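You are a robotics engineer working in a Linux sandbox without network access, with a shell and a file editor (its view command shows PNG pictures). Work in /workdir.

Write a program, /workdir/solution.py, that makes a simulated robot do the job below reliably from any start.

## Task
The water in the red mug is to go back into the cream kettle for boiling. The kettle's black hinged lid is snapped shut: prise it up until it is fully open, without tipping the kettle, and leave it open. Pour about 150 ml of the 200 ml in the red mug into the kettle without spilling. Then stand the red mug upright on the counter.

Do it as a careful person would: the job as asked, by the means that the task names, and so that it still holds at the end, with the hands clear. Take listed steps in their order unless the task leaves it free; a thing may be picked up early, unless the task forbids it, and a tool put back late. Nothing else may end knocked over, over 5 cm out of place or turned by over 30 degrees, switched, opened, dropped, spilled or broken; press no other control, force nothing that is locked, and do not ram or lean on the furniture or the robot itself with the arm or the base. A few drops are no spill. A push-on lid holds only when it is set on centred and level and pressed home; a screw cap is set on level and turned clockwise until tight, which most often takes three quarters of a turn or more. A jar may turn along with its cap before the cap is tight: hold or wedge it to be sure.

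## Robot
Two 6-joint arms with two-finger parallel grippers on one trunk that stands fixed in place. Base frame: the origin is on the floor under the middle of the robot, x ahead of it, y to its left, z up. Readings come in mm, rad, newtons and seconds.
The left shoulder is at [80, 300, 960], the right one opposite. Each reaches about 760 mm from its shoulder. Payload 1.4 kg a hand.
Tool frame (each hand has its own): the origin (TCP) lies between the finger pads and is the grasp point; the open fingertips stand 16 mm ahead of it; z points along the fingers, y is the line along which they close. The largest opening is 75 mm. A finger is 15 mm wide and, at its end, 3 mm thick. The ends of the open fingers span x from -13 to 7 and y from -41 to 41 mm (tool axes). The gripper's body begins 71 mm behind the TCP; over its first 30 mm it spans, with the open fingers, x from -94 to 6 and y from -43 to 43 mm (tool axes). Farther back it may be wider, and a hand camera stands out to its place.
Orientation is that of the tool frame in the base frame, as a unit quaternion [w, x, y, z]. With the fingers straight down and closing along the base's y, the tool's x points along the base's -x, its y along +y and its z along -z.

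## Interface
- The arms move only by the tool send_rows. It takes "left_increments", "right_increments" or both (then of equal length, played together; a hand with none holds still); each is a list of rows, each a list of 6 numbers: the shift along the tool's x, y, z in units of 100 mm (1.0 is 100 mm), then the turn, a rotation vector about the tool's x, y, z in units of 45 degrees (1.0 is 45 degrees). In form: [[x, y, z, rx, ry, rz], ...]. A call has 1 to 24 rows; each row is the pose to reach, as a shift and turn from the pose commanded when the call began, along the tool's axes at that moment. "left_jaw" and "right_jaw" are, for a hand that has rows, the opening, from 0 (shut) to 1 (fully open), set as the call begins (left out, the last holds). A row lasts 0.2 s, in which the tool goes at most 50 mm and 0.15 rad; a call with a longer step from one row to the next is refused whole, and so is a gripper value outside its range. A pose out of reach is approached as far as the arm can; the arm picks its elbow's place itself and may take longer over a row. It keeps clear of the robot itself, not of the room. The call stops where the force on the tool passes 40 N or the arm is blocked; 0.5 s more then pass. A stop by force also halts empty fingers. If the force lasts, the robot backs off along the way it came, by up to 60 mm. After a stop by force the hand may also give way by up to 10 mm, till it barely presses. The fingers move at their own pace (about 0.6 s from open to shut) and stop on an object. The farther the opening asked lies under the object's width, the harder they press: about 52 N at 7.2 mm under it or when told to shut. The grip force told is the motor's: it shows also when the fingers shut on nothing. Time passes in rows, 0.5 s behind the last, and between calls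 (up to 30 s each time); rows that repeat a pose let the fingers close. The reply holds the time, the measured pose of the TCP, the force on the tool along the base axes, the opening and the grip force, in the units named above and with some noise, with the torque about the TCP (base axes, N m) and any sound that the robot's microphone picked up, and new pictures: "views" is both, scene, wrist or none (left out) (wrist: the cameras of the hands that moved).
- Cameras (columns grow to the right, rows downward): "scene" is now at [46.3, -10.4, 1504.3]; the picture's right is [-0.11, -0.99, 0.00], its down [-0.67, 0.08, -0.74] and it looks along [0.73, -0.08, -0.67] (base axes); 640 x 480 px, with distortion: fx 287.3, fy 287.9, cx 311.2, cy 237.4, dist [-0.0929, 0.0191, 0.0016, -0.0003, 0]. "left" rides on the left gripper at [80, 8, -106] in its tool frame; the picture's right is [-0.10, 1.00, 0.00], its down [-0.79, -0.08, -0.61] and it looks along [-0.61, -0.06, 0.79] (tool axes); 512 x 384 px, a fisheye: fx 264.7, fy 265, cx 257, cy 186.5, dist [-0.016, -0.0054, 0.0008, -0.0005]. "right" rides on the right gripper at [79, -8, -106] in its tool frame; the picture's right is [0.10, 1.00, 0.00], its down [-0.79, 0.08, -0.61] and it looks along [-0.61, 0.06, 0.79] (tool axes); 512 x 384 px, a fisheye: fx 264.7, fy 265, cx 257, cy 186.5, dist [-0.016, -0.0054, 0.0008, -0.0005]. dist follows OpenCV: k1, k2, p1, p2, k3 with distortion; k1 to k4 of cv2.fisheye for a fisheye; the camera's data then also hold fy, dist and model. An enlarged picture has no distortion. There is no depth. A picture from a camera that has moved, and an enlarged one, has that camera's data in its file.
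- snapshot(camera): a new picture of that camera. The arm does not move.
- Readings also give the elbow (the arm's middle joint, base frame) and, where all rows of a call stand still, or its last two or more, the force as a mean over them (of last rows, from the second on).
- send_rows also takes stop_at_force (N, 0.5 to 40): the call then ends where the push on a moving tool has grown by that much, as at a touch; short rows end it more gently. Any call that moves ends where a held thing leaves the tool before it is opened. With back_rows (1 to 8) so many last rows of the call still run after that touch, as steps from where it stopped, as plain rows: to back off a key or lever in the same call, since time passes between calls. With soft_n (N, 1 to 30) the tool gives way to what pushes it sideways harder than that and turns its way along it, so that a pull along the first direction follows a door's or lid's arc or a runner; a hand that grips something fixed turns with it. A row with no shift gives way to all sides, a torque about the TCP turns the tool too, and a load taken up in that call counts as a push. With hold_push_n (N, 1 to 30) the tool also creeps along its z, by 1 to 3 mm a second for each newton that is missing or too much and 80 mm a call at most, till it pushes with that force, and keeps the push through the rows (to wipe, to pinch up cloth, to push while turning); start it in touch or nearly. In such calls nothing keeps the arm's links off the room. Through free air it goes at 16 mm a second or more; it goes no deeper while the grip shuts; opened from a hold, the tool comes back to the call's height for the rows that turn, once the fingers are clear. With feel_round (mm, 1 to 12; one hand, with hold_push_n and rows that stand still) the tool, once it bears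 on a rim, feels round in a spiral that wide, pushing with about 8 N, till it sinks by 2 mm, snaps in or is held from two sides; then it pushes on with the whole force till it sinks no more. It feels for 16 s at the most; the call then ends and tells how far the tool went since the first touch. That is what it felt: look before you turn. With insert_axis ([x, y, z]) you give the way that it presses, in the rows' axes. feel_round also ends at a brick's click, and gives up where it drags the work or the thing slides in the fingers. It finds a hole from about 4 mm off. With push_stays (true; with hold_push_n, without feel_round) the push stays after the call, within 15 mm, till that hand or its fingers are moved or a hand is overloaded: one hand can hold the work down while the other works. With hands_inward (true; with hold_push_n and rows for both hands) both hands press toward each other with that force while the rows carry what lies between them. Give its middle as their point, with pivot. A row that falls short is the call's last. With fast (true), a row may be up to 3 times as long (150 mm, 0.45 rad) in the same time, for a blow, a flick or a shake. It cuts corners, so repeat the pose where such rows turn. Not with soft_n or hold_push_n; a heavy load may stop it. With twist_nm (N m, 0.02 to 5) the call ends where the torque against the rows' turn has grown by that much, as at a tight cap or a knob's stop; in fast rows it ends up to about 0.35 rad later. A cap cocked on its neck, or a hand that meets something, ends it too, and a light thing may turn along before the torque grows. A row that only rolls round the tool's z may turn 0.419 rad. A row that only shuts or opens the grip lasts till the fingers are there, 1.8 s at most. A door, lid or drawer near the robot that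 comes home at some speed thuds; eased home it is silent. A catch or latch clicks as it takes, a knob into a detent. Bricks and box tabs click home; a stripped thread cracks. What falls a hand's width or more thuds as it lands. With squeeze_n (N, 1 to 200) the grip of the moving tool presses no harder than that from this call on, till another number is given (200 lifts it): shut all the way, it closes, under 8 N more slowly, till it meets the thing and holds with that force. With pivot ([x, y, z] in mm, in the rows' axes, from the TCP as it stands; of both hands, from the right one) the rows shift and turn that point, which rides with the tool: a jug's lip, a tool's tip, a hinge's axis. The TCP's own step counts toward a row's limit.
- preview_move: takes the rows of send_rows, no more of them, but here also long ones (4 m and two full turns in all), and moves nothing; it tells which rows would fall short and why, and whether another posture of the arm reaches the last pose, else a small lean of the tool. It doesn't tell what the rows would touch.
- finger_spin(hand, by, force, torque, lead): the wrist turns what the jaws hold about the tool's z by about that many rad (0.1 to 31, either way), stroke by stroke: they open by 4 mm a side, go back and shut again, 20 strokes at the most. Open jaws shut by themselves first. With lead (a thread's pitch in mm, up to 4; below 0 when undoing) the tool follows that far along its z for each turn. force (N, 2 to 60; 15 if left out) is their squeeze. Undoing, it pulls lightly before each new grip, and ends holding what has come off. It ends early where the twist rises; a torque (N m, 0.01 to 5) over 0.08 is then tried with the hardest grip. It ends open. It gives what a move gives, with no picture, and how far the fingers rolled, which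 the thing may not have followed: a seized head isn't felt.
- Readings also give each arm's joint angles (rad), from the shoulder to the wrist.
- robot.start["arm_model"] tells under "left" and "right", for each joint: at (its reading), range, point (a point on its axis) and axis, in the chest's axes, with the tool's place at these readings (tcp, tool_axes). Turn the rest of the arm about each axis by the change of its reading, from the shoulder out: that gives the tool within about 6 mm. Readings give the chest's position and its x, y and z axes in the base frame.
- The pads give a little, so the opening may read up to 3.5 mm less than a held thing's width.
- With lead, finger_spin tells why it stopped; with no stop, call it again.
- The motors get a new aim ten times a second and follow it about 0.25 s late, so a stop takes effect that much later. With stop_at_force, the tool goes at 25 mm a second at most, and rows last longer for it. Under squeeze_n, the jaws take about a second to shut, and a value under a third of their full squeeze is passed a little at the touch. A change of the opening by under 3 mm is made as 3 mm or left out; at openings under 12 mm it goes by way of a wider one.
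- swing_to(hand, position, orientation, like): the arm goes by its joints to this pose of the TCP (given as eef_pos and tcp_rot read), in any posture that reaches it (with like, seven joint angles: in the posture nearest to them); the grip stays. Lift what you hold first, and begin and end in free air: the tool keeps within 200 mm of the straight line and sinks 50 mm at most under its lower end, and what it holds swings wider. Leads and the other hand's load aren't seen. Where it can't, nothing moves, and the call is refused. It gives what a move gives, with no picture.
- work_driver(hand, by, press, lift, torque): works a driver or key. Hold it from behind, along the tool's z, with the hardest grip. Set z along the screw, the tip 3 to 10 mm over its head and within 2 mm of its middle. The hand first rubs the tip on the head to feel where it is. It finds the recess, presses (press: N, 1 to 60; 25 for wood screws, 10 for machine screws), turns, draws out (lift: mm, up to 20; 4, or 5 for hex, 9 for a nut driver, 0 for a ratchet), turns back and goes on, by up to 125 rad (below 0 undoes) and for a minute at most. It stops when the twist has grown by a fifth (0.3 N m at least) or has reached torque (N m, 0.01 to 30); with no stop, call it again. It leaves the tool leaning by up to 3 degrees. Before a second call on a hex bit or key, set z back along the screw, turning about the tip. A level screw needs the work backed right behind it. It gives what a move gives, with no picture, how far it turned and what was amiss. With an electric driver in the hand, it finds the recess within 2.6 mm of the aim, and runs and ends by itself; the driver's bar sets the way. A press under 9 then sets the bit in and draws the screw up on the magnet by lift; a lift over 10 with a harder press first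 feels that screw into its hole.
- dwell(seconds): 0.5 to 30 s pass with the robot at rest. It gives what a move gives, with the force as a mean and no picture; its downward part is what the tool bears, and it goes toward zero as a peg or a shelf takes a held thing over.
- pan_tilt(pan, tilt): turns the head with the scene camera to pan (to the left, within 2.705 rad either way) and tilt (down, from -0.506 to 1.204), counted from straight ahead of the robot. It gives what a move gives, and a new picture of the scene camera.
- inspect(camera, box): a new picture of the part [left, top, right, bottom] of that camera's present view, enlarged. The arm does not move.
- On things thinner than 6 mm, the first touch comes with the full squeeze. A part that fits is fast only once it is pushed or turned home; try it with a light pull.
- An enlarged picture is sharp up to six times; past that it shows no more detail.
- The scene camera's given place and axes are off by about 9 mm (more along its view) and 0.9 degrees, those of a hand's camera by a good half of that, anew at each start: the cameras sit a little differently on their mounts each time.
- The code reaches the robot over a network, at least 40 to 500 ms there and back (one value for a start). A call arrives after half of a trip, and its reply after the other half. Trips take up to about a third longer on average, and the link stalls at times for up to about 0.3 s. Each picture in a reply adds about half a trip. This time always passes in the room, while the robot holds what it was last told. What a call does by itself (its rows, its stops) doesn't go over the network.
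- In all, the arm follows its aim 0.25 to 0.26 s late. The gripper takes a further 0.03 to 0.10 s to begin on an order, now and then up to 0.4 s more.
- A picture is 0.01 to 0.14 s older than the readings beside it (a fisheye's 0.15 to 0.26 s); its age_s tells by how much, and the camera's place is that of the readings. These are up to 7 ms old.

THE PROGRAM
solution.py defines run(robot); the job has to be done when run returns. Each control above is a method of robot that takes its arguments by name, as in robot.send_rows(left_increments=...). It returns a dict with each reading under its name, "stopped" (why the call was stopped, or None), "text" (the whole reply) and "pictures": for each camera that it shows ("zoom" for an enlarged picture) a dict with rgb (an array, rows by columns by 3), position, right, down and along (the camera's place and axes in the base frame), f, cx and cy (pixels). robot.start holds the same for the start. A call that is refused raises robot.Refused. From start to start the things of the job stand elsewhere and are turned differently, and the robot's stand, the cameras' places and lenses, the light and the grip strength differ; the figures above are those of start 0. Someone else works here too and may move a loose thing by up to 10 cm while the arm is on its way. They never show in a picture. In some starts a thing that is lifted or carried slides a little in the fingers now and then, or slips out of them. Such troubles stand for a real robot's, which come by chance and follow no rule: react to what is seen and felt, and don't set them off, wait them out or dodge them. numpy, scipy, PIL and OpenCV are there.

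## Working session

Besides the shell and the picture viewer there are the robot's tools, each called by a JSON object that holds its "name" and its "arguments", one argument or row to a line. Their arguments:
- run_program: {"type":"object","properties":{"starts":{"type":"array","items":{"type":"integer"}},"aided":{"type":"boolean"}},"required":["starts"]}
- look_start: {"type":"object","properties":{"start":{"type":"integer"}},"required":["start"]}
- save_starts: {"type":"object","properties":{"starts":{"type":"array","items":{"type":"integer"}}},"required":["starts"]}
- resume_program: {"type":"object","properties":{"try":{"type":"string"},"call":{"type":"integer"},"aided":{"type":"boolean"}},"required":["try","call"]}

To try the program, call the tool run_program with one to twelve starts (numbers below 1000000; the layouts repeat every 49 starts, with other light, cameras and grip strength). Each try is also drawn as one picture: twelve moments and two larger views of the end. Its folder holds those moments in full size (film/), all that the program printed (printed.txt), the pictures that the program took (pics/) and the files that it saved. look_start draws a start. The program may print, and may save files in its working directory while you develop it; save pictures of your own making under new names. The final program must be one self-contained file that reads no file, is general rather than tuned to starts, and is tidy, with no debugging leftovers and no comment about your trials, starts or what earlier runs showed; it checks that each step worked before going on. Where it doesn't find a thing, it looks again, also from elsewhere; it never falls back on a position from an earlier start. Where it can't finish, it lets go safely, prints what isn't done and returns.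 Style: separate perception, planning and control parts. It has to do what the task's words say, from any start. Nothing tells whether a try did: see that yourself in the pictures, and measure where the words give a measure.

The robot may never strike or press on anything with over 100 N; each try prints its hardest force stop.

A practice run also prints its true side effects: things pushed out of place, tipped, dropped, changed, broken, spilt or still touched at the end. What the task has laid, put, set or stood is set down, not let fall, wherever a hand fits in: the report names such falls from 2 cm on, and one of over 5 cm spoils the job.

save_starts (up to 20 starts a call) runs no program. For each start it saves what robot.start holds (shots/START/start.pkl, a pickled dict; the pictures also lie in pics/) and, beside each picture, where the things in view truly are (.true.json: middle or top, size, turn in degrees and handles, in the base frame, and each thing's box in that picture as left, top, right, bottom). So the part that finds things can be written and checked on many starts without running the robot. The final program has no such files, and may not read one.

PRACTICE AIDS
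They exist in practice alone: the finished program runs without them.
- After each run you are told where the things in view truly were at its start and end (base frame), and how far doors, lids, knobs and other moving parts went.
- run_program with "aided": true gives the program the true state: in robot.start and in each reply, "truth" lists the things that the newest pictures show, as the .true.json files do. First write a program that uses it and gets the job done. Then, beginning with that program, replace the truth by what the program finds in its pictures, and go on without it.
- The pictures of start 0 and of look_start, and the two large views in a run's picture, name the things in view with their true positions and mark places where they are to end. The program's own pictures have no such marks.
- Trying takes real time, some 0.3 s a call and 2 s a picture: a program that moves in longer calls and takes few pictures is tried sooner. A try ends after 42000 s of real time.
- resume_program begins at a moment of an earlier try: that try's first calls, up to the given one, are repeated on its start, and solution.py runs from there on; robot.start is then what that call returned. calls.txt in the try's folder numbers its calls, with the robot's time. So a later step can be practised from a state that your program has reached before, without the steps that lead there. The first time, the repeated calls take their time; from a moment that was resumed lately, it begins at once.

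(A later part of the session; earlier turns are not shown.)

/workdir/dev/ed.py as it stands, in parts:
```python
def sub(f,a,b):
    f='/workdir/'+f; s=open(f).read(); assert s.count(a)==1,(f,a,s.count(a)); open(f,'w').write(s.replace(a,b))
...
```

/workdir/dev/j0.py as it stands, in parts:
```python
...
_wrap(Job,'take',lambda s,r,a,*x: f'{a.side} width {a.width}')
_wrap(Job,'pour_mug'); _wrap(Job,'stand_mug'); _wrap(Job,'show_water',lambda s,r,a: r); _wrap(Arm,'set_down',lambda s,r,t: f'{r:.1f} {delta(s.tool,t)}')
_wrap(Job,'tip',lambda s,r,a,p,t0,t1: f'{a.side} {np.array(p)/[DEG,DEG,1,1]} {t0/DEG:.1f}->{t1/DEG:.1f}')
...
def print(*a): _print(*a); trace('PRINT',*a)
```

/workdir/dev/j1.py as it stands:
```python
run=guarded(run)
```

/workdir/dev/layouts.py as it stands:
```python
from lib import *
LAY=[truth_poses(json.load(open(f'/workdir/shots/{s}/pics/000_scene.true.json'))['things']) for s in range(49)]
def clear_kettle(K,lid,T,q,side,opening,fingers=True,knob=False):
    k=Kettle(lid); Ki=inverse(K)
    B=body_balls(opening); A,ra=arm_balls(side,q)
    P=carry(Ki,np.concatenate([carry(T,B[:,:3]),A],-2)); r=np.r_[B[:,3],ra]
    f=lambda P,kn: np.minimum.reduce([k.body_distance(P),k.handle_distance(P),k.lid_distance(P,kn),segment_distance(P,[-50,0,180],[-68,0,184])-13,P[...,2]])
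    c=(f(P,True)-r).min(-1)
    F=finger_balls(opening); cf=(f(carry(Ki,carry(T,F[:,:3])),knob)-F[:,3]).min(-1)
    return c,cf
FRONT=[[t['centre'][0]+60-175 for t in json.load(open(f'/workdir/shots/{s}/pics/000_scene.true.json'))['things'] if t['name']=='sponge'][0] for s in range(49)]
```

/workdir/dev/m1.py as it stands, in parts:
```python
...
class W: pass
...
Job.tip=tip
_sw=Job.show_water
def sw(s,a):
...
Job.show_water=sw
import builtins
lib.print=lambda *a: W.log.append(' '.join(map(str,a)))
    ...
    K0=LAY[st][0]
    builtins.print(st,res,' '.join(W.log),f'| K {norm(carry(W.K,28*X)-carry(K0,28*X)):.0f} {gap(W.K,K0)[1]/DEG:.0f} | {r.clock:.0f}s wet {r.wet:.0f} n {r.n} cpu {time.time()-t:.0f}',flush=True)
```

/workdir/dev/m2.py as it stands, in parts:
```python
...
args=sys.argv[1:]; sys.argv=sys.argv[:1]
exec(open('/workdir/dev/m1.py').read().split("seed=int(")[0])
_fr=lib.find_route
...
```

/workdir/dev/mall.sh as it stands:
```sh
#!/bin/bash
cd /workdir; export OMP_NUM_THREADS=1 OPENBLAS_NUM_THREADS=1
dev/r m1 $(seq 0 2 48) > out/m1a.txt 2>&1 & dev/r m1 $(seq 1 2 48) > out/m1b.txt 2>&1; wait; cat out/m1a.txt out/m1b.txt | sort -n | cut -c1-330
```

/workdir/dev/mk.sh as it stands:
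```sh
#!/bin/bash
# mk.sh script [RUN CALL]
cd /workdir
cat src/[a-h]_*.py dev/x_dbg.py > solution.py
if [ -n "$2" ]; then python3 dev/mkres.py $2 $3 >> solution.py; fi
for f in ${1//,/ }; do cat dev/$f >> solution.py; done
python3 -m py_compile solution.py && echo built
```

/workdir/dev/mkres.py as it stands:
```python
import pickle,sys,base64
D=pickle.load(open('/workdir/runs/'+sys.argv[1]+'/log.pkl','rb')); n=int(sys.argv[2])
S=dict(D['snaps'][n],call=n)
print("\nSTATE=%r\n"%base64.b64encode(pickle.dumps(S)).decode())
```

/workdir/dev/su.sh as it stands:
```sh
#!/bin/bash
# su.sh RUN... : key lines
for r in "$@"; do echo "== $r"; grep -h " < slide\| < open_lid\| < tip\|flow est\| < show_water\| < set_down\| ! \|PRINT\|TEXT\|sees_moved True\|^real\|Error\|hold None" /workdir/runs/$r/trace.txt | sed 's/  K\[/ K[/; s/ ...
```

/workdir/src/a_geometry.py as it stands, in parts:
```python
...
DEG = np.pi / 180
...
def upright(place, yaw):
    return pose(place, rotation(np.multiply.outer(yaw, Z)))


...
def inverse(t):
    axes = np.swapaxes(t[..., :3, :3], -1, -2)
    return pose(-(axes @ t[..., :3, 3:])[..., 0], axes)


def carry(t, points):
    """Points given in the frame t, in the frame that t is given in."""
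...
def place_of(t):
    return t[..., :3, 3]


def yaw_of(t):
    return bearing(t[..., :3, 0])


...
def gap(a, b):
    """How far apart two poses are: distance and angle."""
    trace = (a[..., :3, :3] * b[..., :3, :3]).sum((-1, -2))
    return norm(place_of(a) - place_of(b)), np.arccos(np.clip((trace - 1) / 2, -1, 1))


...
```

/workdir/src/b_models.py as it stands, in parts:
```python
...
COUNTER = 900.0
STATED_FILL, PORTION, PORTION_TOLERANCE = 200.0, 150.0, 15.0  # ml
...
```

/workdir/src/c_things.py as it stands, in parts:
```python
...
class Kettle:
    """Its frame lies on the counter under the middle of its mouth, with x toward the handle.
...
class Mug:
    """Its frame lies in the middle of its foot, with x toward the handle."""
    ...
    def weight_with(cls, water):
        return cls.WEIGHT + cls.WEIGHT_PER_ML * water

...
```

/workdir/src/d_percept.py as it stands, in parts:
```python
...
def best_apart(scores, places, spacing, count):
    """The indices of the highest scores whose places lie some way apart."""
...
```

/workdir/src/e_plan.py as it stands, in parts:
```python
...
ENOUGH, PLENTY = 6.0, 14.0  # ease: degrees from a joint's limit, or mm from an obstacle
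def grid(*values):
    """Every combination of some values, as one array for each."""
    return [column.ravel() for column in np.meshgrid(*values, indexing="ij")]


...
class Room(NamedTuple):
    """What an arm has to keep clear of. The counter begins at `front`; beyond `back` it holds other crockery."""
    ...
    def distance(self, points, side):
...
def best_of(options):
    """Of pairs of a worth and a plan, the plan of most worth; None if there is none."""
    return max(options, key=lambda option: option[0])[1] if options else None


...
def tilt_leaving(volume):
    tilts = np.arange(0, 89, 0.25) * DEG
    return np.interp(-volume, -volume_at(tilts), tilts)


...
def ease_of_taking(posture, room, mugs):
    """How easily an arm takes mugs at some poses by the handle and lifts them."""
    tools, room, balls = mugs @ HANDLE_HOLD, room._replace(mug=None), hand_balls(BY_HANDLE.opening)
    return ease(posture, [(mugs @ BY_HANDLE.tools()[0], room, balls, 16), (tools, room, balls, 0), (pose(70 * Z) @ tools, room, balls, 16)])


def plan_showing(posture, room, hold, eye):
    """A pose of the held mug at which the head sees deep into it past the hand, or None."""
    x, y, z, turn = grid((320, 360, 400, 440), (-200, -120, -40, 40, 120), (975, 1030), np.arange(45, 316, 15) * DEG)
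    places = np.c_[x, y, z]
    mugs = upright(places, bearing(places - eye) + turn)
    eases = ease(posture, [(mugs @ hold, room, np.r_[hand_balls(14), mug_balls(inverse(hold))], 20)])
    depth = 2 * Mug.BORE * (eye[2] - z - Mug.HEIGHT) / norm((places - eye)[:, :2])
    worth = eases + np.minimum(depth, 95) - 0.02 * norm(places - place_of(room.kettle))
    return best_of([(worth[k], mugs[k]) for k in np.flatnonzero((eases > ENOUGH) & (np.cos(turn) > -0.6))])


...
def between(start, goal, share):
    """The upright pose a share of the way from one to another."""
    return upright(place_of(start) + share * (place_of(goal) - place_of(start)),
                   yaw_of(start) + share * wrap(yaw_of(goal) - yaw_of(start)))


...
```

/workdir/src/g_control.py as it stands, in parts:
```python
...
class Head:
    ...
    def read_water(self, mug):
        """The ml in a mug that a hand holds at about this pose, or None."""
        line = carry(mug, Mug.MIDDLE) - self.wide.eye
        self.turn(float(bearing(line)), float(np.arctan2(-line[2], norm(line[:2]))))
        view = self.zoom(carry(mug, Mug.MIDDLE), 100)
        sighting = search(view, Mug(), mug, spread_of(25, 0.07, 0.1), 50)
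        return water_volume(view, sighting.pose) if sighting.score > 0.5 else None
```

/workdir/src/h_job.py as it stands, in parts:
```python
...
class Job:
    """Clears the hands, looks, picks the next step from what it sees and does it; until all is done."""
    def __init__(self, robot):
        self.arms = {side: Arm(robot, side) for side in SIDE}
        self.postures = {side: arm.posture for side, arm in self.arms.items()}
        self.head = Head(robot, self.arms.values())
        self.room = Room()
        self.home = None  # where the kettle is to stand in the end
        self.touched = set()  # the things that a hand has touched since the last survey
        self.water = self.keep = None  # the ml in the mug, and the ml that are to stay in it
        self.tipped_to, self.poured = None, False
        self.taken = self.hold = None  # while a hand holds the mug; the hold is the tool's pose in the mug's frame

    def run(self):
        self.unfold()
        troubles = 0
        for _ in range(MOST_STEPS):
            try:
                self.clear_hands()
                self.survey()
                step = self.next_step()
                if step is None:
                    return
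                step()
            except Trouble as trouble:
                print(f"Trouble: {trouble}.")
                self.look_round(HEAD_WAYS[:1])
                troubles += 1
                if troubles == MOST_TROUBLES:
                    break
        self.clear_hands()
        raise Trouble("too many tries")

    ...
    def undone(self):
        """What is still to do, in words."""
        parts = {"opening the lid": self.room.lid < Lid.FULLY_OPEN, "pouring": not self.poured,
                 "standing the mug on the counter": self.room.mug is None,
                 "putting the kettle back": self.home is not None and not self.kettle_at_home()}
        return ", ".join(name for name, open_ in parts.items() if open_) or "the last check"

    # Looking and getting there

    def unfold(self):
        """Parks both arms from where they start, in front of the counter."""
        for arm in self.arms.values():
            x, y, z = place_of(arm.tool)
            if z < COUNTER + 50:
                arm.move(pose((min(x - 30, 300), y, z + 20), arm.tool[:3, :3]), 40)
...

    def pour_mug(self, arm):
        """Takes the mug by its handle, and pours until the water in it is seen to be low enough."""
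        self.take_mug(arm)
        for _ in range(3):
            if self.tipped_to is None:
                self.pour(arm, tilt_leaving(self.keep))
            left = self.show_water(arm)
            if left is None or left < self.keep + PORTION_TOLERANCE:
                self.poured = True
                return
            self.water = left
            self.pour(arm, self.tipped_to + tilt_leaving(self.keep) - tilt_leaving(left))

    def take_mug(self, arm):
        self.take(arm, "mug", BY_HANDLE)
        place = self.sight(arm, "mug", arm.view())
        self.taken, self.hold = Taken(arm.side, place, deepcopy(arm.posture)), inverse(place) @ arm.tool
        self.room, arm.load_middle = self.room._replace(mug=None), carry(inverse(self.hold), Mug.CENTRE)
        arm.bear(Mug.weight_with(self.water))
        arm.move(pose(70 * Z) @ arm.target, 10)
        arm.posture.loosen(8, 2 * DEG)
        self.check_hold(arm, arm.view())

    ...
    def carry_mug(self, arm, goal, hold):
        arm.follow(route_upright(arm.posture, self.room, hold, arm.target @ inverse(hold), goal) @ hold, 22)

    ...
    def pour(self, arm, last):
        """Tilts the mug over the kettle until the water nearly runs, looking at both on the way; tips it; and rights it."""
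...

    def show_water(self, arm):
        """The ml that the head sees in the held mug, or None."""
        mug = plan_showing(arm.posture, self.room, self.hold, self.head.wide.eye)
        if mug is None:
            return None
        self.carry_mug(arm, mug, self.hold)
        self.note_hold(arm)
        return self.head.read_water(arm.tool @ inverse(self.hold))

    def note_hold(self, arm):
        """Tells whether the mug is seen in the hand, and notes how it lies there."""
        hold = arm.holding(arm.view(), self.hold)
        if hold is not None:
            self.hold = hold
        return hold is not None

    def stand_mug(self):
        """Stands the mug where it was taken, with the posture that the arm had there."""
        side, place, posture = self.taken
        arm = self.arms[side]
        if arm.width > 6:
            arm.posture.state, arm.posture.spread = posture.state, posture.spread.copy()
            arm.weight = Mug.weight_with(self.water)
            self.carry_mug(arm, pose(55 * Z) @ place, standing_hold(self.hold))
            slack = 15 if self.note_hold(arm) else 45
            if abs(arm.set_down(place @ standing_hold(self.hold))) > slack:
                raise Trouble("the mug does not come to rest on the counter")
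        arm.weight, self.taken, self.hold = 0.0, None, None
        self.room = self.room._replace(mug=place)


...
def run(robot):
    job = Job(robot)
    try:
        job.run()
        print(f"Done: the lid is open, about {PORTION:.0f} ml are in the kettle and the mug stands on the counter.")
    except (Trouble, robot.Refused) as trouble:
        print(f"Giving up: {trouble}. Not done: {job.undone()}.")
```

```bash
cd /workdir/dev; cat ed.py; cat > /tmp/e.py <<'E'
from ed import *
sub('e_plan.py','''def plan_showing(posture, room, hold, eye):
    """A pose of the held mug at which the head sees deep into it past the hand, or None."""''','''def plan_showings(posture, room, hold, eye):
    """Up to two poses of the held mug at which the head sees deep into it past the hand."""''')
sub('e_plan.py','''    return best_of([(worth[k], mugs[k]) for k in np.flatnonzero((eases > ENOUGH) & (np.cos(turn) > -0.6))])
''','''    return mugs[best_apart(np.where((eases > ENOUGH) & (np.cos(turn) > -0.6), worth, -np.inf), places, 70, 2)]


def plan_standing(posture, room, taken, home):
    """Where to stand the mug: near where it was taken, but neither at the counter's edge nor far back."""
    x, y, _ = place_of(taken)
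    inward = np.clip(x, room.front + 85, room.front + 260) - x
    share, aside, turn = grid((1, 0.7, 0.35), np.arange(-60, 61, 30), np.arange(-30, 31, 15) * DEG)
    mugs = upright(np.c_[x + share * inward, y + aside, np.full(len(turn), COUNTER)], yaw_of(taken) + turn)
    apart = np.min([Kettle(room.lid).distance(carry(inverse(kettle), place_of(mugs) + 50 * Z))
                    for kettle in (room.kettle, home)], axis=0)
    good = (ease_of_taking(posture, room, mugs) > ENOUGH) & (apart > 90)
    costs = (1 - share) * abs(inward) + 0.1 * np.abs(aside) + 0.1 * np.abs(turn) / DEG
    return best_of([(-abs(inward), taken)] + [(-costs[k], mugs[k]) for k in np.flatnonzero(good)])
''')
sub('h_job.py','''        self.water = self.keep = None  # the ml in the mug, and the ml that are to stay in it
        self.tipped_to, self.poured = None, False
''','''        self.water = self.keep = None  # the ml in the mug, and the ml that are to stay in it
        self.tipped_to, self.poured, self.gauged = None, False, False
''')
sub('h_job.py','''            except Trouble as trouble:
                print(f"Trouble: {trouble}.")''','''            except self.setbacks as trouble:
                print(f"Trouble: {trouble}.")''')
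sub('h_job.py','''        self.room = Room()
''','''        self.setbacks = Trouble, robot.Refused
        self.room = Room()
''')
sub('h_job.py','''        return ", ".join(name for name, open_ in parts.items() if open_) or "the last check"
''','''        return ", ".join(name for name, open_ in parts.items() if open_) or "the last check"

    def outcome(self):
        """How the finished job stands, in words."""
        amount = self.keep + PORTION - self.water
        verdict = "Done" if abs(amount - PORTION) < PORTION_TOLERANCE else "Done, but not with the amount asked for"
        source = "the level in the mug" if self.gauged else "the mug's tilt alone"
        return f"{verdict}: the lid is open, the mug stands, and {amount:.0f} ml were poured, going by {source}."
''')
between('h_job.py','    def pour_mug(self, arm):','    def take_mug(','''    def pour_mug(self, arm):
        """Takes the mug by its handle, and pours until the water in it is seen to be low enough."""
        self.take_mug(arm)
        if self.tipped_to is None:
            self.pour(arm, tilt_leaving(self.keep))
        for _ in range(2):
            self.gauge_water(arm)
            if self.water < self.keep + PORTION_TOLERANCE:
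                self.poured = True
                return
            self.pour(arm, self.tipped_to + tilt_leaving(self.keep) - tilt_leaving(self.water))

''')
between('h_job.py','    def show_water(self, arm):','    def note_hold(','''    def gauge_water(self, arm):
        """Shows the held mug to the head; and once more at another place, unless the level is the one wanted."""
        levels = []
        for mug in plan_showings(arm.posture, self.room, self.hold, self.head.wide.eye):
            self.carry_mug(arm, mug, self.hold)
            self.note_hold(arm)
            level = self.head.read_water(arm.tool @ inverse(self.hold))
            if level is not None:
                levels.append(level)
                if abs(level - self.keep) < PORTION_TOLERANCE:
                    break
        self.gauged = bool(levels)
        self.water = min(levels, key=lambda level: abs(level - self.keep), default=self.water)

''')
sub('h_job.py','''        """Stands the mug where it was taken, with the posture that the arm had there."""''','''        """Stands the mug near where it was taken, with the posture that the arm had there."""''')
sub('h_job.py','''            arm.weight = Mug.weight_with(self.water)
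''','''            arm.weight, place = Mug.weight_with(self.water), plan_standing(arm.posture, self.room, place, self.home)
''')
sub('h_job.py','''        print(f"Done: the lid is open, about {PORTION:.0f} ml are in the kettle and the mug stands on the counter.")
    except (Trouble, robot.Refused) as trouble:''','''        print(job.outcome())
    except job.setbacks as trouble:''')
E
cp /tmp/e.py ./_e.py; python3 _e.py; sed -n '/def pour_mug/,/def take_mug/p' ../src/h_job.py
```

```text
def sub(f,a,b):
    f='/workdir/'+f; s=open(f).read(); assert s.count(a)==1,(f,a,s.count(a)); open(f,'w').write(s.replace(a,b))
def between(f,a,b,new):
    f='/workdir/'+f; s=open(f).read(); assert s.count(a)==1,(f,a,s.count(a)); i=s.index(a); j=s.index(b,i) if b else len(s); open(f,'w').write(s[:i]+new+s[j:])
    def pour_mug(self, arm):
        """Takes the mug by its handle, and pours until the water in it is seen to be low enough."""
        self.take_mug(arm)
        for _ in range(3):
            if self.tipped_to is None:
                self.pour(arm, tilt_leaving(self.keep))
            left = self.show_water(arm)
            if left is None or left < self.keep + PORTION_TOLERANCE:
                self.poured = True
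                return
            self.water = left
            self.pour(arm, self.tipped_to + tilt_leaving(self.keep) - tilt_leaving(left))

    def take_mug(self, arm):Traceback (most recent call last):
  File "/workdir/dev/_e.py", line 2, in <module>
    sub('e_plan.py','''def plan_showing(posture, room, hold, eye):
    ~~~^^^^^^^^^^^^^^^^^^^^^^^^^^^^^^^^^^^^^^^^^^^^^^^^^^^^^^^^^^^
        """A pose of the held mug at which the head sees deep into it past the hand, or None."""''','''def plan_showings(posture, room, hold, eye):
        ^^^^^^^^^^^^^^^^^^^^^^^^^^^^^^^^^^^^^^^^^^^^^^^^^^^^^^^^^^^^^^^^^^^^^^^^^^^^^^^^^^^^^^^^^^^^^^^^^^^^^^^^^^^^^^^^^^^^^^^^^^^^^^^^^^^^^^^^^^^
        """Up to two poses of the held mug at which the head sees deep into it past the hand."""''')
        ^^^^^^^^^^^^^^^^^^^^^^^^^^^^^^^^^^^^^^^^^^^^^^^^^^^^^^^^^^^^^^^^^^^^^^^^^^^^^^^^^^^^^^^^^^^^
  File "/workdir/dev/ed.py", line 2, in sub
    f='/workdir/'+f; s=open(f).read(); assert s.count(a)==1,(f,a,s.count(a)); open(f,'w').write(s.replace(a,b))
                       ~~~~^^^
FileNotFoundError: [Errno 2] No such file or directory: '/workdir/e_plan.py'
```

```bash
cd /workdir/dev; sed -i "s/sub('\([a-h]_\)/sub('src\/\1/; s/between('\([a-h]_\)/between('src\/\1/; s/for _ in range(2):/for _ in range(3):/" _e.py; python3 _e.py && cd .. && sed -i "s/_wrap(Job,'show_water',lambda s,r,a: r)/_wrap(Job,'gauge_water',lambda s,r,a: f'{s.water:.1f} {s.gauged}'); _wrap(Head,'read_water',lambda s,r,m: r)/" dev/j0.py && sed -i 's/ < show_water/ < gauge_water/' dev/su.sh && python3 - <<'E'
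s=open('/workdir/dev/m1.py').read()
a=s.index('_sw=Job.show_water'); b=s.index('import builtins')
s=s[:a]+'''_sw=Job.gauge_water
def sw(s,a):
    _sw(s,a)
    if not s.gauged: W.log.append('NOSHOW')
Job.gauge_water=sw
_sm=Job.stand_mug
def sm(s):
    old=s.taken.place; _sm(s); new=s.room.mug
    W.M=upright(place_of(W.M)+place_of(new)-place_of(old),yaw_of(W.M)+yaw_of(new)-yaw_of(old)); W.log.append(f'stand{gap(old,new)[0]:.0f}/{gap(old,new)[1]/DEG:.0f}')
Job.stand_mug=sm
'''+s[b:]
s=s.replace("| {r.clock:.0f}s wet","| relx {W.M[0,3]-W.front-175:.0f} | {r.clock:.0f}s wet")
open('/workdir/dev/m1.py','w').write(s)
E
cat dev/j2.py; grep -n "show_water\|plan_showing" -r dev/*.py src | cut -c1-120; dev/mall.sh > out/mall.txt; sed 's/hang[0-9]* tip[lr]\[[^]]*\]//' out/mall.txt | cut -c1-150
```

```text
def _dry(s,arm):
    s.take(arm,'mug',BY_HANDLE); trace('   dry take',_truth()); s.poured=True
Job.pour_mug=_dry
_settle=Arm.settle
def _st(s,tool,*a,**k):
    n=ncall(); r=_settle(s,tool,*a,**k); trace('   settle',ncall()-n,round(r,1)); return r
Arm.settle=_st
_follow=Arm.follow
def _fo(s,tools,pace=20,**k):
    r=_follow(s,tools,pace,**k)
    if pace<10: trace('   follow',pace,'lag',delta(s.tool,s.target)[:3],'tip',carry(inverse(JOB[0].room.kettle)@s.tool,np.array([-1,0,18.])),_truth())
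    return r
Arm.follow=_fo
dev/_e.py:2:sub('src/e_plan.py','''def plan_showing(posture, room, hold, eye):
dev/_e.py:3:    """A pose of the held mug at which the head sees deep into it past the hand, or None."""''','''def plan_
dev/_e.py:56:between('src/h_job.py','    def show_water(self, arm):','    def note_hold(','''    def gauge_water(self, a
dev/_e.py:59:        for mug in plan_showings(arm.posture, self.room, self.hold, self.head.wide.eye):
src/e_plan.py:285:def plan_showings(posture, room, hold, eye):
src/h_job.py:290:        for mug in plan_showings(arm.posture, self.room, self.hold, self.head.wide.eye):
0 ok Kl-70/25 lidl-25/66 Mr+70/70  stand0/0 Kl+70/25 | K 2 5 | relx -8 | 232s wet 49 n 106 cpu 10
1 ok lidr-25/66  stand0/0 | K 0 0 | relx -79 | 122s wet 47 n 58 cpu 4
2 ok Kl-60/0 lidl-25/66 Mr+100/108  stand0/0 Kl+59/3 | K 3 3 | relx -59 | 242s wet 51 n 110 cpu 9
3 ok lidr-30/66 Mr+30/0  stand0/0 | K 0 0 | relx -83 | 164s wet 53 n 75 cpu 6
4 ok lidl20/66 Ml+60/0  stand33/0 | K 0 0 | relx -88 | 170s wet 57 n 78 cpu 6
5 ok lidl20/66 Mr-40/0  stand0/0 | K 0 0 | relx -58 | 169s wet 59 n 77 cpu 6
6 ok lidl20/66 Mr-110/0 Mrh-30/0  stand0/0 | K 0 0 | relx -61 | 209s wet 58 n 96 cpu 8
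7 ok lidl-10/55 Mr-60/117  stand2/0 | K 0 0 | relx -87 | 168s wet 52 n 78 cpu 5
8 ok Kl-50/0 lidl-25/66 Mr+30/0  stand0/0 Kl+49/5 | K 4 2 | relx -85 | 234s wet 55 n 110 cpu 10
9 ok lidr-25/66 Mr+50/0  stand0/0 | K 0 0 | relx -24 | 158s wet 50 n 76 cpu 6
10 ok lidl15/66 Mr+60/0  stand0/0 | K 0 0 | relx -89 | 171s wet 56 n 78 cpu 7
11 ok Kl-30/0 lidl-30/66 Mr+100/40  stand0/0 Kl+28/3 | K 2 3 | relx -58 | 236s wet 54 n 109 cpu 9
12 ok lidl-25/66 Mr+20/0  stand59/15 | K 0 0 | relx -91 | 165s wet 50 n 77 cpu 7
13 ok Kl-30/0 lidr-25/55 Mr+30/0  stand18/0 Kl+30/1 | K 1 3 | relx -88 | 221s wet 55 n 106 cpu 8
14 ok lidl-30/60 Mr+40/0  stand0/0 | K 0 0 | relx -26 | 162s wet 54 n 76 cpu 6
15 ok lidl-25/66 Mr-60/0  stand6/0 | K 0 0 | relx -90 | 167s wet 51 n 78 cpu 6
16 ok lidr-30/50 Mr-80/0  stand4/0 | K 0 0 | relx 83 | 161s wet 51 n 74 cpu 6
17 ok Kl-20/0 lidl-25/66  stand0/0 Kl+18/3 | K 3 1 | relx -78 | 190s wet 50 n 90 cpu 7
18 ok Kr+70/0 lidl30/66 Mr+60/30  stand0/0 Kr-62/6 | K 4 4 | relx -21 | 245s wet 55 n 111 cpu 9
19 ok Kl-70/22 lidl-30/66 Mr-60/130  stand7/0 Kl+69/22 | K 1 3 | relx -87 | 238s wet 52 n 109 cpu 10
20 ok Kl-90/25 lidl-30/66 Mr+60/0  stand0/0 Kl+84/27 | K 5 3 | relx -1 | 244s wet 54 n 109 cpu 11
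21 ok Kl-20/0 lidl-25/66  stand0/0 Kl+19/5 | K 6 2 | relx -25 | 190s wet 50 n 90 cpu 7
22 ok lidr-30/55  stand0/0 | K 0 0 | relx 48 | 123s wet 51 n 58 cpu 4
23 ok Kl+100/18 lidl30/66 Mrh-20/136  stand0/0 Kl-94/7 | K 11 6 | relx -89 | 244s wet 57 n 110 cpu 9
24 ok Kl+90/55 lidl20/66 Mrh-70/0  stand21/0 Kl-88/53 | K 9 8 | relx -89 | 251s wet 60 n 113 cpu 11
25 ok Kr+20/25 lidl30/66 Mr+40/0  stand49/0 Kr-19/17 | K 7 1 | relx -86 | 232s wet 57 n 108 cpu 9
26 ok lidl20/66 Mr-100/0  stand32/0 | K 0 0 | relx -90 | 178s wet 62 n 79 cpu 7
27 ok lidr-30/50 Mr-40/0  stand48/0 | K 0 0 | relx -87 | 156s wet 50 n 75 cpu 6
28 ok lidl10/66 Mrh-80/40  stand0/0 | K 0 0 | relx 23 | 185s wet 62 n 82 cpu 7
29 ok Kr+50/0 lidl30/66 Mr-120/20  stand21/0 Kr-46/1 | K 1 1 | relx -87 | 244s wet 60 n 108 cpu 10
30 ok Kl-40/0 lidl-30/66 Mr+80/30  stand6/0 Kl+41/2 | K 2 1 | relx -90 | 234s wet 50 n 108 cpu 9
31 ok Kl+50/0 lidl25/66  stand0/0 Kl-45/5 | K 4 2 | relx -50 | 210s wet 61 n 96 cpu 7
32 ok lidl-30/66 Mrh-80/81  stand2/0 | K 0 0 | relx -88 | 175s wet 51 n 80 cpu 6
33 ok Kr+30/0 lidl25/66 Mr+80/0  stand35/0 Kr-28/6 | K 6 1 | relx -87 | 239s wet 59 n 109 cpu 9
34 ok lidl30/66 Mr-110/0 Mrh-50/0  stand0/0 | K 0 0 | relx -74 | 211s wet 57 n 97 cpu 8
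35 ok lidr-30/50 Mr+60/0  stand0/0 | K 0 0 | relx -15 | 165s wet 54 n 77 cpu 6
36 ok lidl-15/66  stand0/0 | K 0 0 | relx 57 | 130s wet 51 n 60 cpu 5
37 ok lidl-20/66 Mr+100/0 Mr+50/0  stand5/0 | K 0 0 | relx -87 | 205s wet 56 n 94 cpu 8
38 ok lidl15/66 Mr-20/80  stand9/0 | K 0 0 | relx -88 | 167s wet 57 n 78 cpu 6
39 ok lidl30/66 Mr-50/144 Mrh-80/10  stand3/0 | K 0 0 | relx -90 | 210s wet 58 n 96 cpu 7
40 ok Kl-20/0 lidl-25/66 Ml+30/0  stand41/0 Kl+18/4 | K 5 3 | relx -89 | 227s wet 55 n 108 cpu 9
41 ok Kr+70/0 lidl25/66 Mr+40/60  stand0/0 Kr-66/3 | K 6 6 | relx -21 | 240s wet 56 n 109 cpu 9
42 ok lidl-20/66 Mr+110/100 Mr+20/10  stand2/0 | K 0 0 | relx -91 | 207s wet 54 n 95 cpu 9
43 ok Kl-50/25 lidr-30/60 Mr-20/0  stand0/0 Kl+47/26 | K 3 4 | relx -70 | 222s wet 50 n 106 cpu 10
44 ok lidl-10/55 Mr+20/98  stand0/0 | K 0 0 | relx -82 | 164s wet 50 n 78 cpu 6
45 ok lidl20/66 Mr+110/81 Mr+40/10  stand0/0 | K 0 0 | relx -60 | 208s wet 59 n 95 cpu 8
46 ok lidr-30/60 Mr+70/0  stand0/0 | K 0 0 | relx -91 | 164s wet 54 n 77 cpu 6
47 ok Kl-30/85 lidl-25/66  stand0/0 Kl+26/72 | K 9 2 | relx -80 | 197s wet 52 n 91 cpu 9
48 ok Kr+60/0 lidl30/66 Mrh-30/60  stand0/0 Kr-56/2 | K 3 1 | relx 45 | 236s wet 56 n 109 cpu 9
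```

```bash
cd /workdir; rm dev/_e.py; dev/mk.sh j0.py,j1.py
```

```text
built
```

{"name": "run_program", "arguments": {
  "starts": [110,123,125,138,102,104,122,127],
  "aided": true
}}

```text
start 110: the program crashed; ended at 217 s after 115 calls; force stops 0; side effects: none; picture: runs/035_start110/film.png
truly, at the start (base frame, mm): kettle lid middle [493.0, 74.0, 1099.0], turned to -0.0 degrees (shut 0.0, open 82.0); mug middle [409.0, -200.0, 947.0], turned 93.0 degrees; kettle middle [509.0, 97.0, 998.0], turned 55.0 degrees; tea counter top [560.0, -150.0, 900.0], turned -90.0 degrees; sponge middle [500.0, 380.0, 916.0]; kettle switch middle [602.0, 60.0, 922.0], turned to -0.0 degrees (shut 0.0, open 14.0); left tea cupboard door middle [395.0, 245.0, 477.0], turned to 0.0 degrees (shut 0.0, open 100.0); middle tea cupboard door middle [395.0, -230.0, 477.0], turned to 0.0 degrees (shut 0.0, open 100.0)
truly, at the end (base frame, mm): kettle lid middle [522.0, 116.0, 1156.0], turned to 81.9 degrees (shut 0.0, open 82.0); mug middle [472.0, -219.0, 947.0], turned 120.0 degrees; kettle middle [510.0, 98.0, 998.0], turned 54.0 degrees; tea counter top [560.0, -150.0, 900.0], turned -90.0 degrees; sponge middle [500.0, 380.0, 916.0]
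truly, parts that move: kettle lid turns from 0 (shut) to 82 (open) degrees: -0 at the start, -0 to 82 on the way, 81.9 at the end; kettle switch turns from 0 (shut) to 14 (open) degrees: -0 at the start, -0 to -0 on the way, 0 at the end; left tea cupboard door turns from 0 (shut) to 100 (open) degrees: 0 at the start, 0 to 0 on the way, 0 at the end; middle tea cupboard door turns from 0 (shut) to 100 (open) degrees: 0 at the start, 0 to 0 on the way, 0 at the end
Done: the lid is open, the mug stands, and 138 ml were poured, going by the level in the mug.
Traceback (most recent call last):
  File "solution.py", line 1912, in run
    finally: trace('real',round(_time.time()-t),'calls',len(CALLS),'in calls',round(sum(c[2] for c in CALLS))); save()
                                                                                                                ~~~~^^
  File "solution.py", line 1891, in save
    def save(): pickle.dump(dict(looks=LOG,sent=SENT,snaps=SNAPS,calls=CALLS),open('log.pkl','wb'))
                ~~~~~~~~~~~^^^^^^^^^^^^^^^^^^^^^^^^^^^^^^^^^^^^^^^^^^^^^^^^^^^^^^^^^^^^^^^^^^^^^^^^
_pickle.PicklingError: Can't pickle <class '<run_path>.Trouble'>: import of module '<run_path>' failed

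start 123: the program crashed; ended at 831 s after 517 calls; force stops 0; side effects: none; picture: runs/035_start123/film.png
truly, at the start (base frame, mm): kettle lid middle [609.0, 172.0, 1099.0], turned to -0.0 degrees (shut 0.0, open 82.0); mug middle [528.0, -149.0, 947.0], turned 82.0 degrees; kettle middle [603.0, 144.0, 998.0], turned -101.0 degrees; tea counter top [660.0, -50.0, 900.0], turned -90.0 degrees; kettle switch middle [504.0, 139.0, 922.0], turned to -0.0 degrees (shut 0.0, open 14.0); sponge middle [600.0, 480.0, 916.0]; left tea cupboard door middle [495.0, 345.0, 477.0], turned to 0.0 degrees (shut 0.0, open 100.0)
truly, at the end (base frame, mm): kettle lid middle [601.0, 114.0, 1156.0], turned to 82.0 degrees (shut 0.0, open 82.0); mug middle [587.0, -77.0, 947.0], turned 151.0 degrees; kettle middle [598.0, 135.0, 998.0], turned -84.0 degrees; tea counter top [660.0, -50.0, 900.0], turned -90.0 degrees; sponge middle [600.0, 480.0, 916.0]
truly, parts that move: kettle lid turns from 0 (shut) to 82 (open) degrees: -0 at the start, -0 to 82 on the way, 82 at the end; kettle switch turns from 0 (shut) to 14 (open) degrees: -0 at the start, -0 to -0 on the way, 0 at the end; left tea cupboard door turns from 0 (shut) to 100 (open) degrees: 0 at the start, 0 to 0 on the way, 0 at the end
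Trouble: the kettle has been moved.
Trouble: the kettle has been moved.
Trouble: the kettle has been moved.
Trouble: the kettle has been moved.
Trouble: the kettle has been moved.
Trouble: the kettle has been moved.
Trouble: the kettle has been moved.
Trouble: the kettle has been moved.
Giving up: too many tries. Not done: pouring, putting the kettle back.
Traceback (most recent call last):
  File "solution.py", line 1912, in run
    finally: trace('real',round(_time.time()-t),'calls',len(CALLS),'in calls',round(sum(c[2] for c in CALLS))); save()
                                                                                                                ~~~~^^
  File "solution.py", line 1891, in save
    def save(): pickle.dump(dict(looks=LOG,sent=SENT,snaps=SNAPS,calls=CALLS),open('log.pkl','wb'))
                ~~~~~~~~~~~^^^^^^^^^^^^^^^^^^^^^^^^^^^^^^^^^^^^^^^^^^^^^^^^^^^^^^^^^^^^^^^^^^^^^^^^
_pickle.PicklingError: Can't pickle <class '<run_path>.Trouble'>: import of module '<run_path>' failed

start 125: the program crashed; ended at 200 s after 111 calls; force stops 0; side effects: none; picture: runs/035_start125/film.png
truly, at the start (base frame, mm): kettle lid middle [551.0, 63.0, 1099.0], turned to -0.0 degrees (shut 0.0, open 82.0); mug middle [425.0, -213.0, 947.0], turned -88.0 degrees; kettle middle [546.0, 91.0, 998.0], turned 101.0 degrees; tea counter top [560.0, -150.0, 900.0], turned -90.0 degrees; sponge middle [500.0, 380.0, 916.0]; left tea cupboard door middle [395.0, 245.0, 477.0], turned to 0.0 degrees (shut 0.0, open 100.0); middle tea cupboard door middle [395.0, -230.0, 477.0], turned to 0.0 degrees (shut 0.0, open 100.0); mug middle [750.0, -292.0, 947.0], turned 38.0 degrees
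truly, at the end (base frame, mm): kettle lid middle [541.0, 113.0, 1156.0], turned to 82.0 degrees (shut 0.0, open 82.0); mug middle [453.0, -218.0, 947.0], turned -129.0 degrees; kettle middle [546.0, 92.0, 998.0], turned 101.0 degrees; tea counter top [560.0, -150.0, 900.0], turned -90.0 degrees; sponge middle [500.0, 380.0, 916.0]
truly, parts that move: kettle lid turns from 0 (shut) to 82 (open) degrees: -0 at the start, -0 to 82 on the way, 82 at the end; left tea cupboard door turns from 0 (shut) to 100 (open) degrees: 0 at the start, 0 to 0 on the way, 0 at the end; middle tea cupboard door turns from 0 (shut) to 100 (open) degrees: 0 at the start, 0 to 0 on the way, 0 at the end
Done: the lid is open, the mug stands, and 153 ml were poured, going by the level in the mug.
Traceback (most recent call last):
  File "solution.py", line 1912, in run
    finally: trace('real',round(_time.time()-t),'calls',len(CALLS),'in calls',round(sum(c[2] for c in CALLS))); save()
                                                                                                                ~~~~^^
  File "solution.py", line 1891, in save
    def save(): pickle.dump(dict(looks=LOG,sent=SENT,snaps=SNAPS,calls=CALLS),open('log.pkl','wb'))
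                ~~~~~~~~~~~^^^^^^^^^^^^^^^^^^^^^^^^^^^^^^^^^^^^^^^^^^^^^^^^^^^^^^^^^^^^^^^^^^^^^^^^
_pickle.PicklingError: Can't pickle <class '<run_path>.Trouble'>: import of module '<run_path>' failed

start 138: the program crashed; ended at 338 s after 159 calls; force stops 0; side effects: none; picture: runs/035_start138/film.png
truly, at the start (base frame, mm): kettle lid middle [539.0, 282.0, 1099.0], turned to -0.0 degrees (shut 0.0, open 82.0); mug middle [431.0, 51.0, 947.0], turned 85.0 degrees; kettle middle [534.0, 310.0, 998.0], turned 102.0 degrees; tea counter top [560.0, 100.0, 900.0], turned -90.0 degrees; sponge middle [500.0, 630.0, 916.0]; parts carton middle [558.0, 246.0, 533.0], turned -90.0 degrees; right tea cupboard door middle [395.0, -455.0, 477.0], turned to 0.0 degrees (shut 0.0, open 100.0)
truly, at the end (base frame, mm): kettle lid middle [537.0, 334.0, 1156.0], turned to 81.9 degrees (shut 0.0, open 82.0); mug middle [466.0, 37.0, 947.0], turned 113.0 degrees; kettle middle [541.0, 313.0, 998.0], turned 100.0 degrees; tea counter top [560.0, 100.0, 900.0], turned -90.0 degrees; sponge middle [500.0, 630.0, 916.0]
truly, parts that move: kettle lid turns from 0 (shut) to 82 (open) degrees: -0 at the start, -0 to 82 on the way, 81.9 at the end; right tea cupboard door turns from 0 (shut) to 100 (open) degrees: 0 at the start, 0 to 0 on the way, 0 at the end; kettle switch turns from 0 (shut) to 14 (open) degrees: -0 at the start, -0 to -0 on the way, -0 at the end
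Done: the lid is open, the mug stands, and 153 ml were poured, going by the level in the mug.
Traceback (most recent call last):
  File "solution.py", line 1912, in run
    finally: trace('real',round(_time.time()-t),'calls',len(CALLS),'in calls',round(sum(c[2] for c in CALLS))); save()
                                                                                                                ~~~~^^
  File "solution.py", line 1891, in save
    def save(): pickle.dump(dict(looks=LOG,sent=SENT,snaps=SNAPS,calls=CALLS),open('log.pkl','wb'))
                ~~~~~~~~~~~^^^^^^^^^^^^^^^^^^^^^^^^^^^^^^^^^^^^^^^^^^^^^^^^^^^^^^^^^^^^^^^^^^^^^^^^
_pickle.PicklingError: Can't pickle <class '<run_path>.Trouble'>: import of module '<run_path>' failed

start 102: the program crashed; ended at 216 s after 116 calls; force stops 0; side effects: none; picture: runs/035_start102/film.png
truly, at the start (base frame, mm): kettle lid middle [541.0, 279.0, 1099.0], turned to -0.0 degrees (shut 0.0, open 82.0); mug middle [448.0, 37.0, 947.0], turned 62.0 degrees; kettle middle [547.0, 251.0, 998.0], turned -78.0 degrees; tea counter top [560.0, 100.0, 900.0], turned -90.0 degrees; kettle switch middle [457.0, 208.0, 922.0], turned to -0.0 degrees (shut 0.0, open 14.0); sponge middle [500.0, 630.0, 916.0]; parts carton middle [558.0, 246.0, 533.0], turned -90.0 degrees; right tea cupboard door middle [395.0, -455.0, 477.0], turned to 0.0 degrees (shut 0.0, open 100.0)
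truly, at the end (base frame, mm): kettle lid middle [552.0, 230.0, 1156.0], turned to 82.0 degrees (shut 0.0, open 82.0); mug middle [464.0, 46.0, 947.0], turned 123.0 degrees; kettle middle [546.0, 251.0, 998.0], turned -77.0 degrees; tea counter top [560.0, 100.0, 900.0], turned -90.0 degrees; sponge middle [500.0, 630.0, 916.0]; kettle switch middle [457.0, 206.0, 922.0], turned to 0.0 degrees (shut 0.0, open 14.0)
truly, parts that move: kettle lid turns from 0 (shut) to 82 (open) degrees: -0 at the start, -0 to 82 on the way, 82 at the end; kettle switch turns from 0 (shut) to 14 (open) degrees: -0 at the start, -0 to -0 on the way, 0 at the end; right tea cupboard door turns from 0 (shut) to 100 (open) degrees: 0 at the start, 0 to 0 on the way, 0 at the end
Done: the lid is open, the mug stands, and 150 ml were poured, going by the mug's tilt alone.
Traceback (most recent call last):
  File "solution.py", line 1912, in run
    finally: trace('real',round(_time.time()-t),'calls',len(CALLS),'in calls',round(sum(c[2] for c in CALLS))); save()
                                                                                                                ~~~~^^
  File "solution.py", line 1891, in save
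    def save(): pickle.dump(dict(looks=LOG,sent=SENT,snaps=SNAPS,calls=CALLS),open('log.pkl','wb'))
                ~~~~~~~~~~~^^^^^^^^^^^^^^^^^^^^^^^^^^^^^^^^^^^^^^^^^^^^^^^^^^^^^^^^^^^^^^^^^^^^^^^^
_pickle.PicklingError: Can't pickle <class '<run_path>.Trouble'>: import of module '<run_path>' failed

start 104: the program crashed; ended at 293 s after 136 calls; force stops 0; side effects: none; picture: runs/035_start104/film.png
truly, at the start (base frame, mm): kettle lid middle [498.0, 212.0, 1099.0], turned to -0.0 degrees (shut 0.0, open 82.0); mug middle [507.0, -141.0, 947.0], turned -66.0 degrees; kettle middle [499.0, 184.0, 998.0], turned -87.0 degrees; tea counter top [560.0, 50.0, 900.0], turned -90.0 degrees; kettle switch middle [404.0, 154.0, 922.0], turned to -0.0 degrees (shut 0.0, open 14.0); sponge middle [500.0, 580.0, 916.0]; mug middle [687.0, -220.0, 947.0], turned 38.0 degrees; parts carton middle [548.0, -294.0, 533.0], turned -93.0 degrees; mug middle [687.0, 100.0, 947.0], turned 136.0 degrees; left tea cupboard door middle [395.0, 445.0, 477.0], turned to 0.0 degrees (shut 0.0, open 100.0)
truly, at the end (base frame, mm): kettle lid middle [502.0, 160.0, 1156.0], turned to 82.0 degrees (shut 0.0, open 82.0); mug middle [486.0, -99.0, 947.0], turned 170.0 degrees; kettle middle [500.0, 181.0, 998.0], turned -87.0 degrees; tea counter top [560.0, 50.0, 900.0], turned -90.0 degrees; sponge middle [500.0, 580.0, 916.0]; kettle switch middle [405.0, 153.0, 922.0], turned to 0.0 degrees (shut 0.0, open 14.0)
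truly, parts that move: kettle lid turns from 0 (shut) to 82 (open) degrees: -0 at the start, -0 to 82 on the way, 82 at the end; kettle switch turns from 0 (shut) to 14 (open) degrees: -0 at the start, -0 to -0 on the way, 0 at the end; left tea cupboard door turns from 0 (shut) to 100 (open) degrees: 0 at the start, 0 to 0 on the way, 0 at the end
Done: the lid is open, the mug stands, and 148 ml were poured, going by the level in the mug.
Traceback (most recent call last):
  File "solution.py", line 1912, in run
    finally: trace('real',round(_time.time()-t),'calls',len(CALLS),'in calls',round(sum(c[2] for c in CALLS))); save()
                                                                                                                ~~~~^^
  File "solution.py", line 1891, in save
    def save(): pickle.dump(dict(looks=LOG,sent=SENT,snaps=SNAPS,calls=CALLS),open('log.pkl','wb'))
                ~~~~~~~~~~~^^^^^^^^^^^^^^^^^^^^^^^^^^^^^^^^^^^^^^^^^^^^^^^^^^^^^^^^^^^^^^^^^^^^^^^^
_pickle.PicklingError: Can't pickle <class '<run_path>.Trouble'>: import of module '<run_path>' failed

start 122: the program crashed; ended at 348 s after 167 calls; force stops 0; side effects: none; picture: runs/035_start122/film.png
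truly, at the start (base frame, mm): kettle lid middle [569.0, 244.0, 1099.0], turned to -0.0 degrees (shut 0.0, open 82.0); mug middle [446.0, -32.0, 947.0], turned -105.0 degrees; kettle middle [541.0, 243.0, 998.0], turned -175.0 degrees; tea counter top [560.0, 50.0, 900.0], turned -90.0 degrees; kettle switch middle [509.0, 337.0, 922.0], turned to -0.0 degrees (shut 0.0, open 14.0); sponge middle [500.0, 580.0, 916.0]; parts carton middle [548.0, -294.0, 533.0], turned -93.0 degrees; left tea cupboard door middle [395.0, 445.0, 477.0], turned to 0.0 degrees (shut 0.0, open 100.0)
truly, at the end (base frame, mm): kettle lid middle [501.0, 239.0, 1156.0], turned to 81.8 degrees (shut 0.0, open 82.0); mug middle [468.0, -39.0, 947.0], turned 178.0 degrees; kettle middle [522.0, 245.0, 998.0], turned -167.0 degrees; tea counter top [560.0, 50.0, 900.0], turned -90.0 degrees; sponge middle [500.0, 580.0, 916.0]; kettle switch middle [476.0, 333.0, 922.0], turned to 0.0 degrees (shut 0.0, open 14.0)
truly, parts that move: kettle lid turns from 0 (shut) to 82 (open) degrees: -0 at the start, -0 to 82 on the way, 81.8 at the end; kettle switch turns from 0 (shut) to 14 (open) degrees: -0 at the start, -0 to -0 on the way, 0 at the end; left tea cupboard door turns from 0 (shut) to 100 (open) degrees: 0 at the start, 0 to 0 on the way, 0 at the end
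Done: the lid is open, the mug stands, and 155 ml were poured, going by the level in the mug.
Traceback (most recent call last):
  File "solution.py", line 1912, in run
    finally: trace('real',round(_time.time()-t),'calls',len(CALLS),'in calls',round(sum(c[2] for c in CALLS))); save()
                                                                                                                ~~~~^^
  File "solution.py", line 1891, in save
    def save(): pickle.dump(dict(looks=LOG,sent=SENT,snaps=SNAPS,calls=CALLS),open('log.pkl','wb'))
                ~~~~~~~~~~~^^^^^^^^^^^^^^^^^^^^^^^^^^^^^^^^^^^^^^^^^^^^^^^^^^^^^^^^^^^^^^^^^^^^^^^^
_pickle.PicklingError: Can't pickle <class '<run_path>.Trouble'>: import of module '<run_path>' failed

start 127: the program crashed; ended at 306 s after 164 calls; force stops 0; side effects: none; picture: runs/035_start127/film.png
truly, at the start (base frame, mm): kettle lid middle [531.0, 119.0, 1099.0], turned to -0.0 degrees (shut 0.0, open 82.0); mug middle [385.0, -111.0, 947.0], turned -87.0 degrees; kettle middle [507.0, 105.0, 998.0], turned -149.0 degrees; tea counter top [510.0, 50.0, 900.0], turned -90.0 degrees; kettle switch middle [437.0, 175.0, 922.0], turned to -0.0 degrees (shut 0.0, open 14.0); sponge middle [450.0, 580.0, 916.0]
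truly, at the end (base frame, mm): kettle lid middle [486.0, 98.0, 1156.0], turned to 81.9 degrees (shut 0.0, open 82.0); mug middle [434.0, -76.0, 947.0], turned 156.0 degrees; kettle middle [505.0, 110.0, 998.0], turned -148.0 degrees; tea counter top [510.0, 50.0, 900.0], turned -90.0 degrees; sponge middle [450.0, 580.0, 916.0]; kettle switch middle [433.0, 179.0, 922.0], turned to 0.0 degrees (shut 0.0, open 14.0)
truly, parts that move: kettle lid turns from 0 (shut) to 82 (open) degrees: -0 at the start, -0 to 82 on the way, 81.9 at the end; kettle switch turns from 0 (shut) to 14 (open) degrees: -0 at the start, -0 to -0 on the way, 0 at the end
Done: the lid is open, the mug stands, and 152 ml were poured, going by the level in the mug.
Traceback (most recent call last):
  File "solution.py", line 1912, in run
    finally: trace('real',round(_time.time()-t),'calls',len(CALLS),'in calls',round(sum(c[2] for c in CALLS))); save()
                                                                                                                ~~~~^^
  File "solution.py", line 1891, in save
    def save(): pickle.dump(dict(looks=LOG,sent=SENT,snaps=SNAPS,calls=CALLS),open('log.pkl','wb'))
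                ~~~~~~~~~~~^^^^^^^^^^^^^^^^^^^^^^^^^^^^^^^^^^^^^^^^^^^^^^^^^^^^^^^^^^^^^^^^^^^^^^^^
_pickle.PicklingError: Can't pickle <class '<run_path>.Trouble'>: import of module '<run_path>' failed
```

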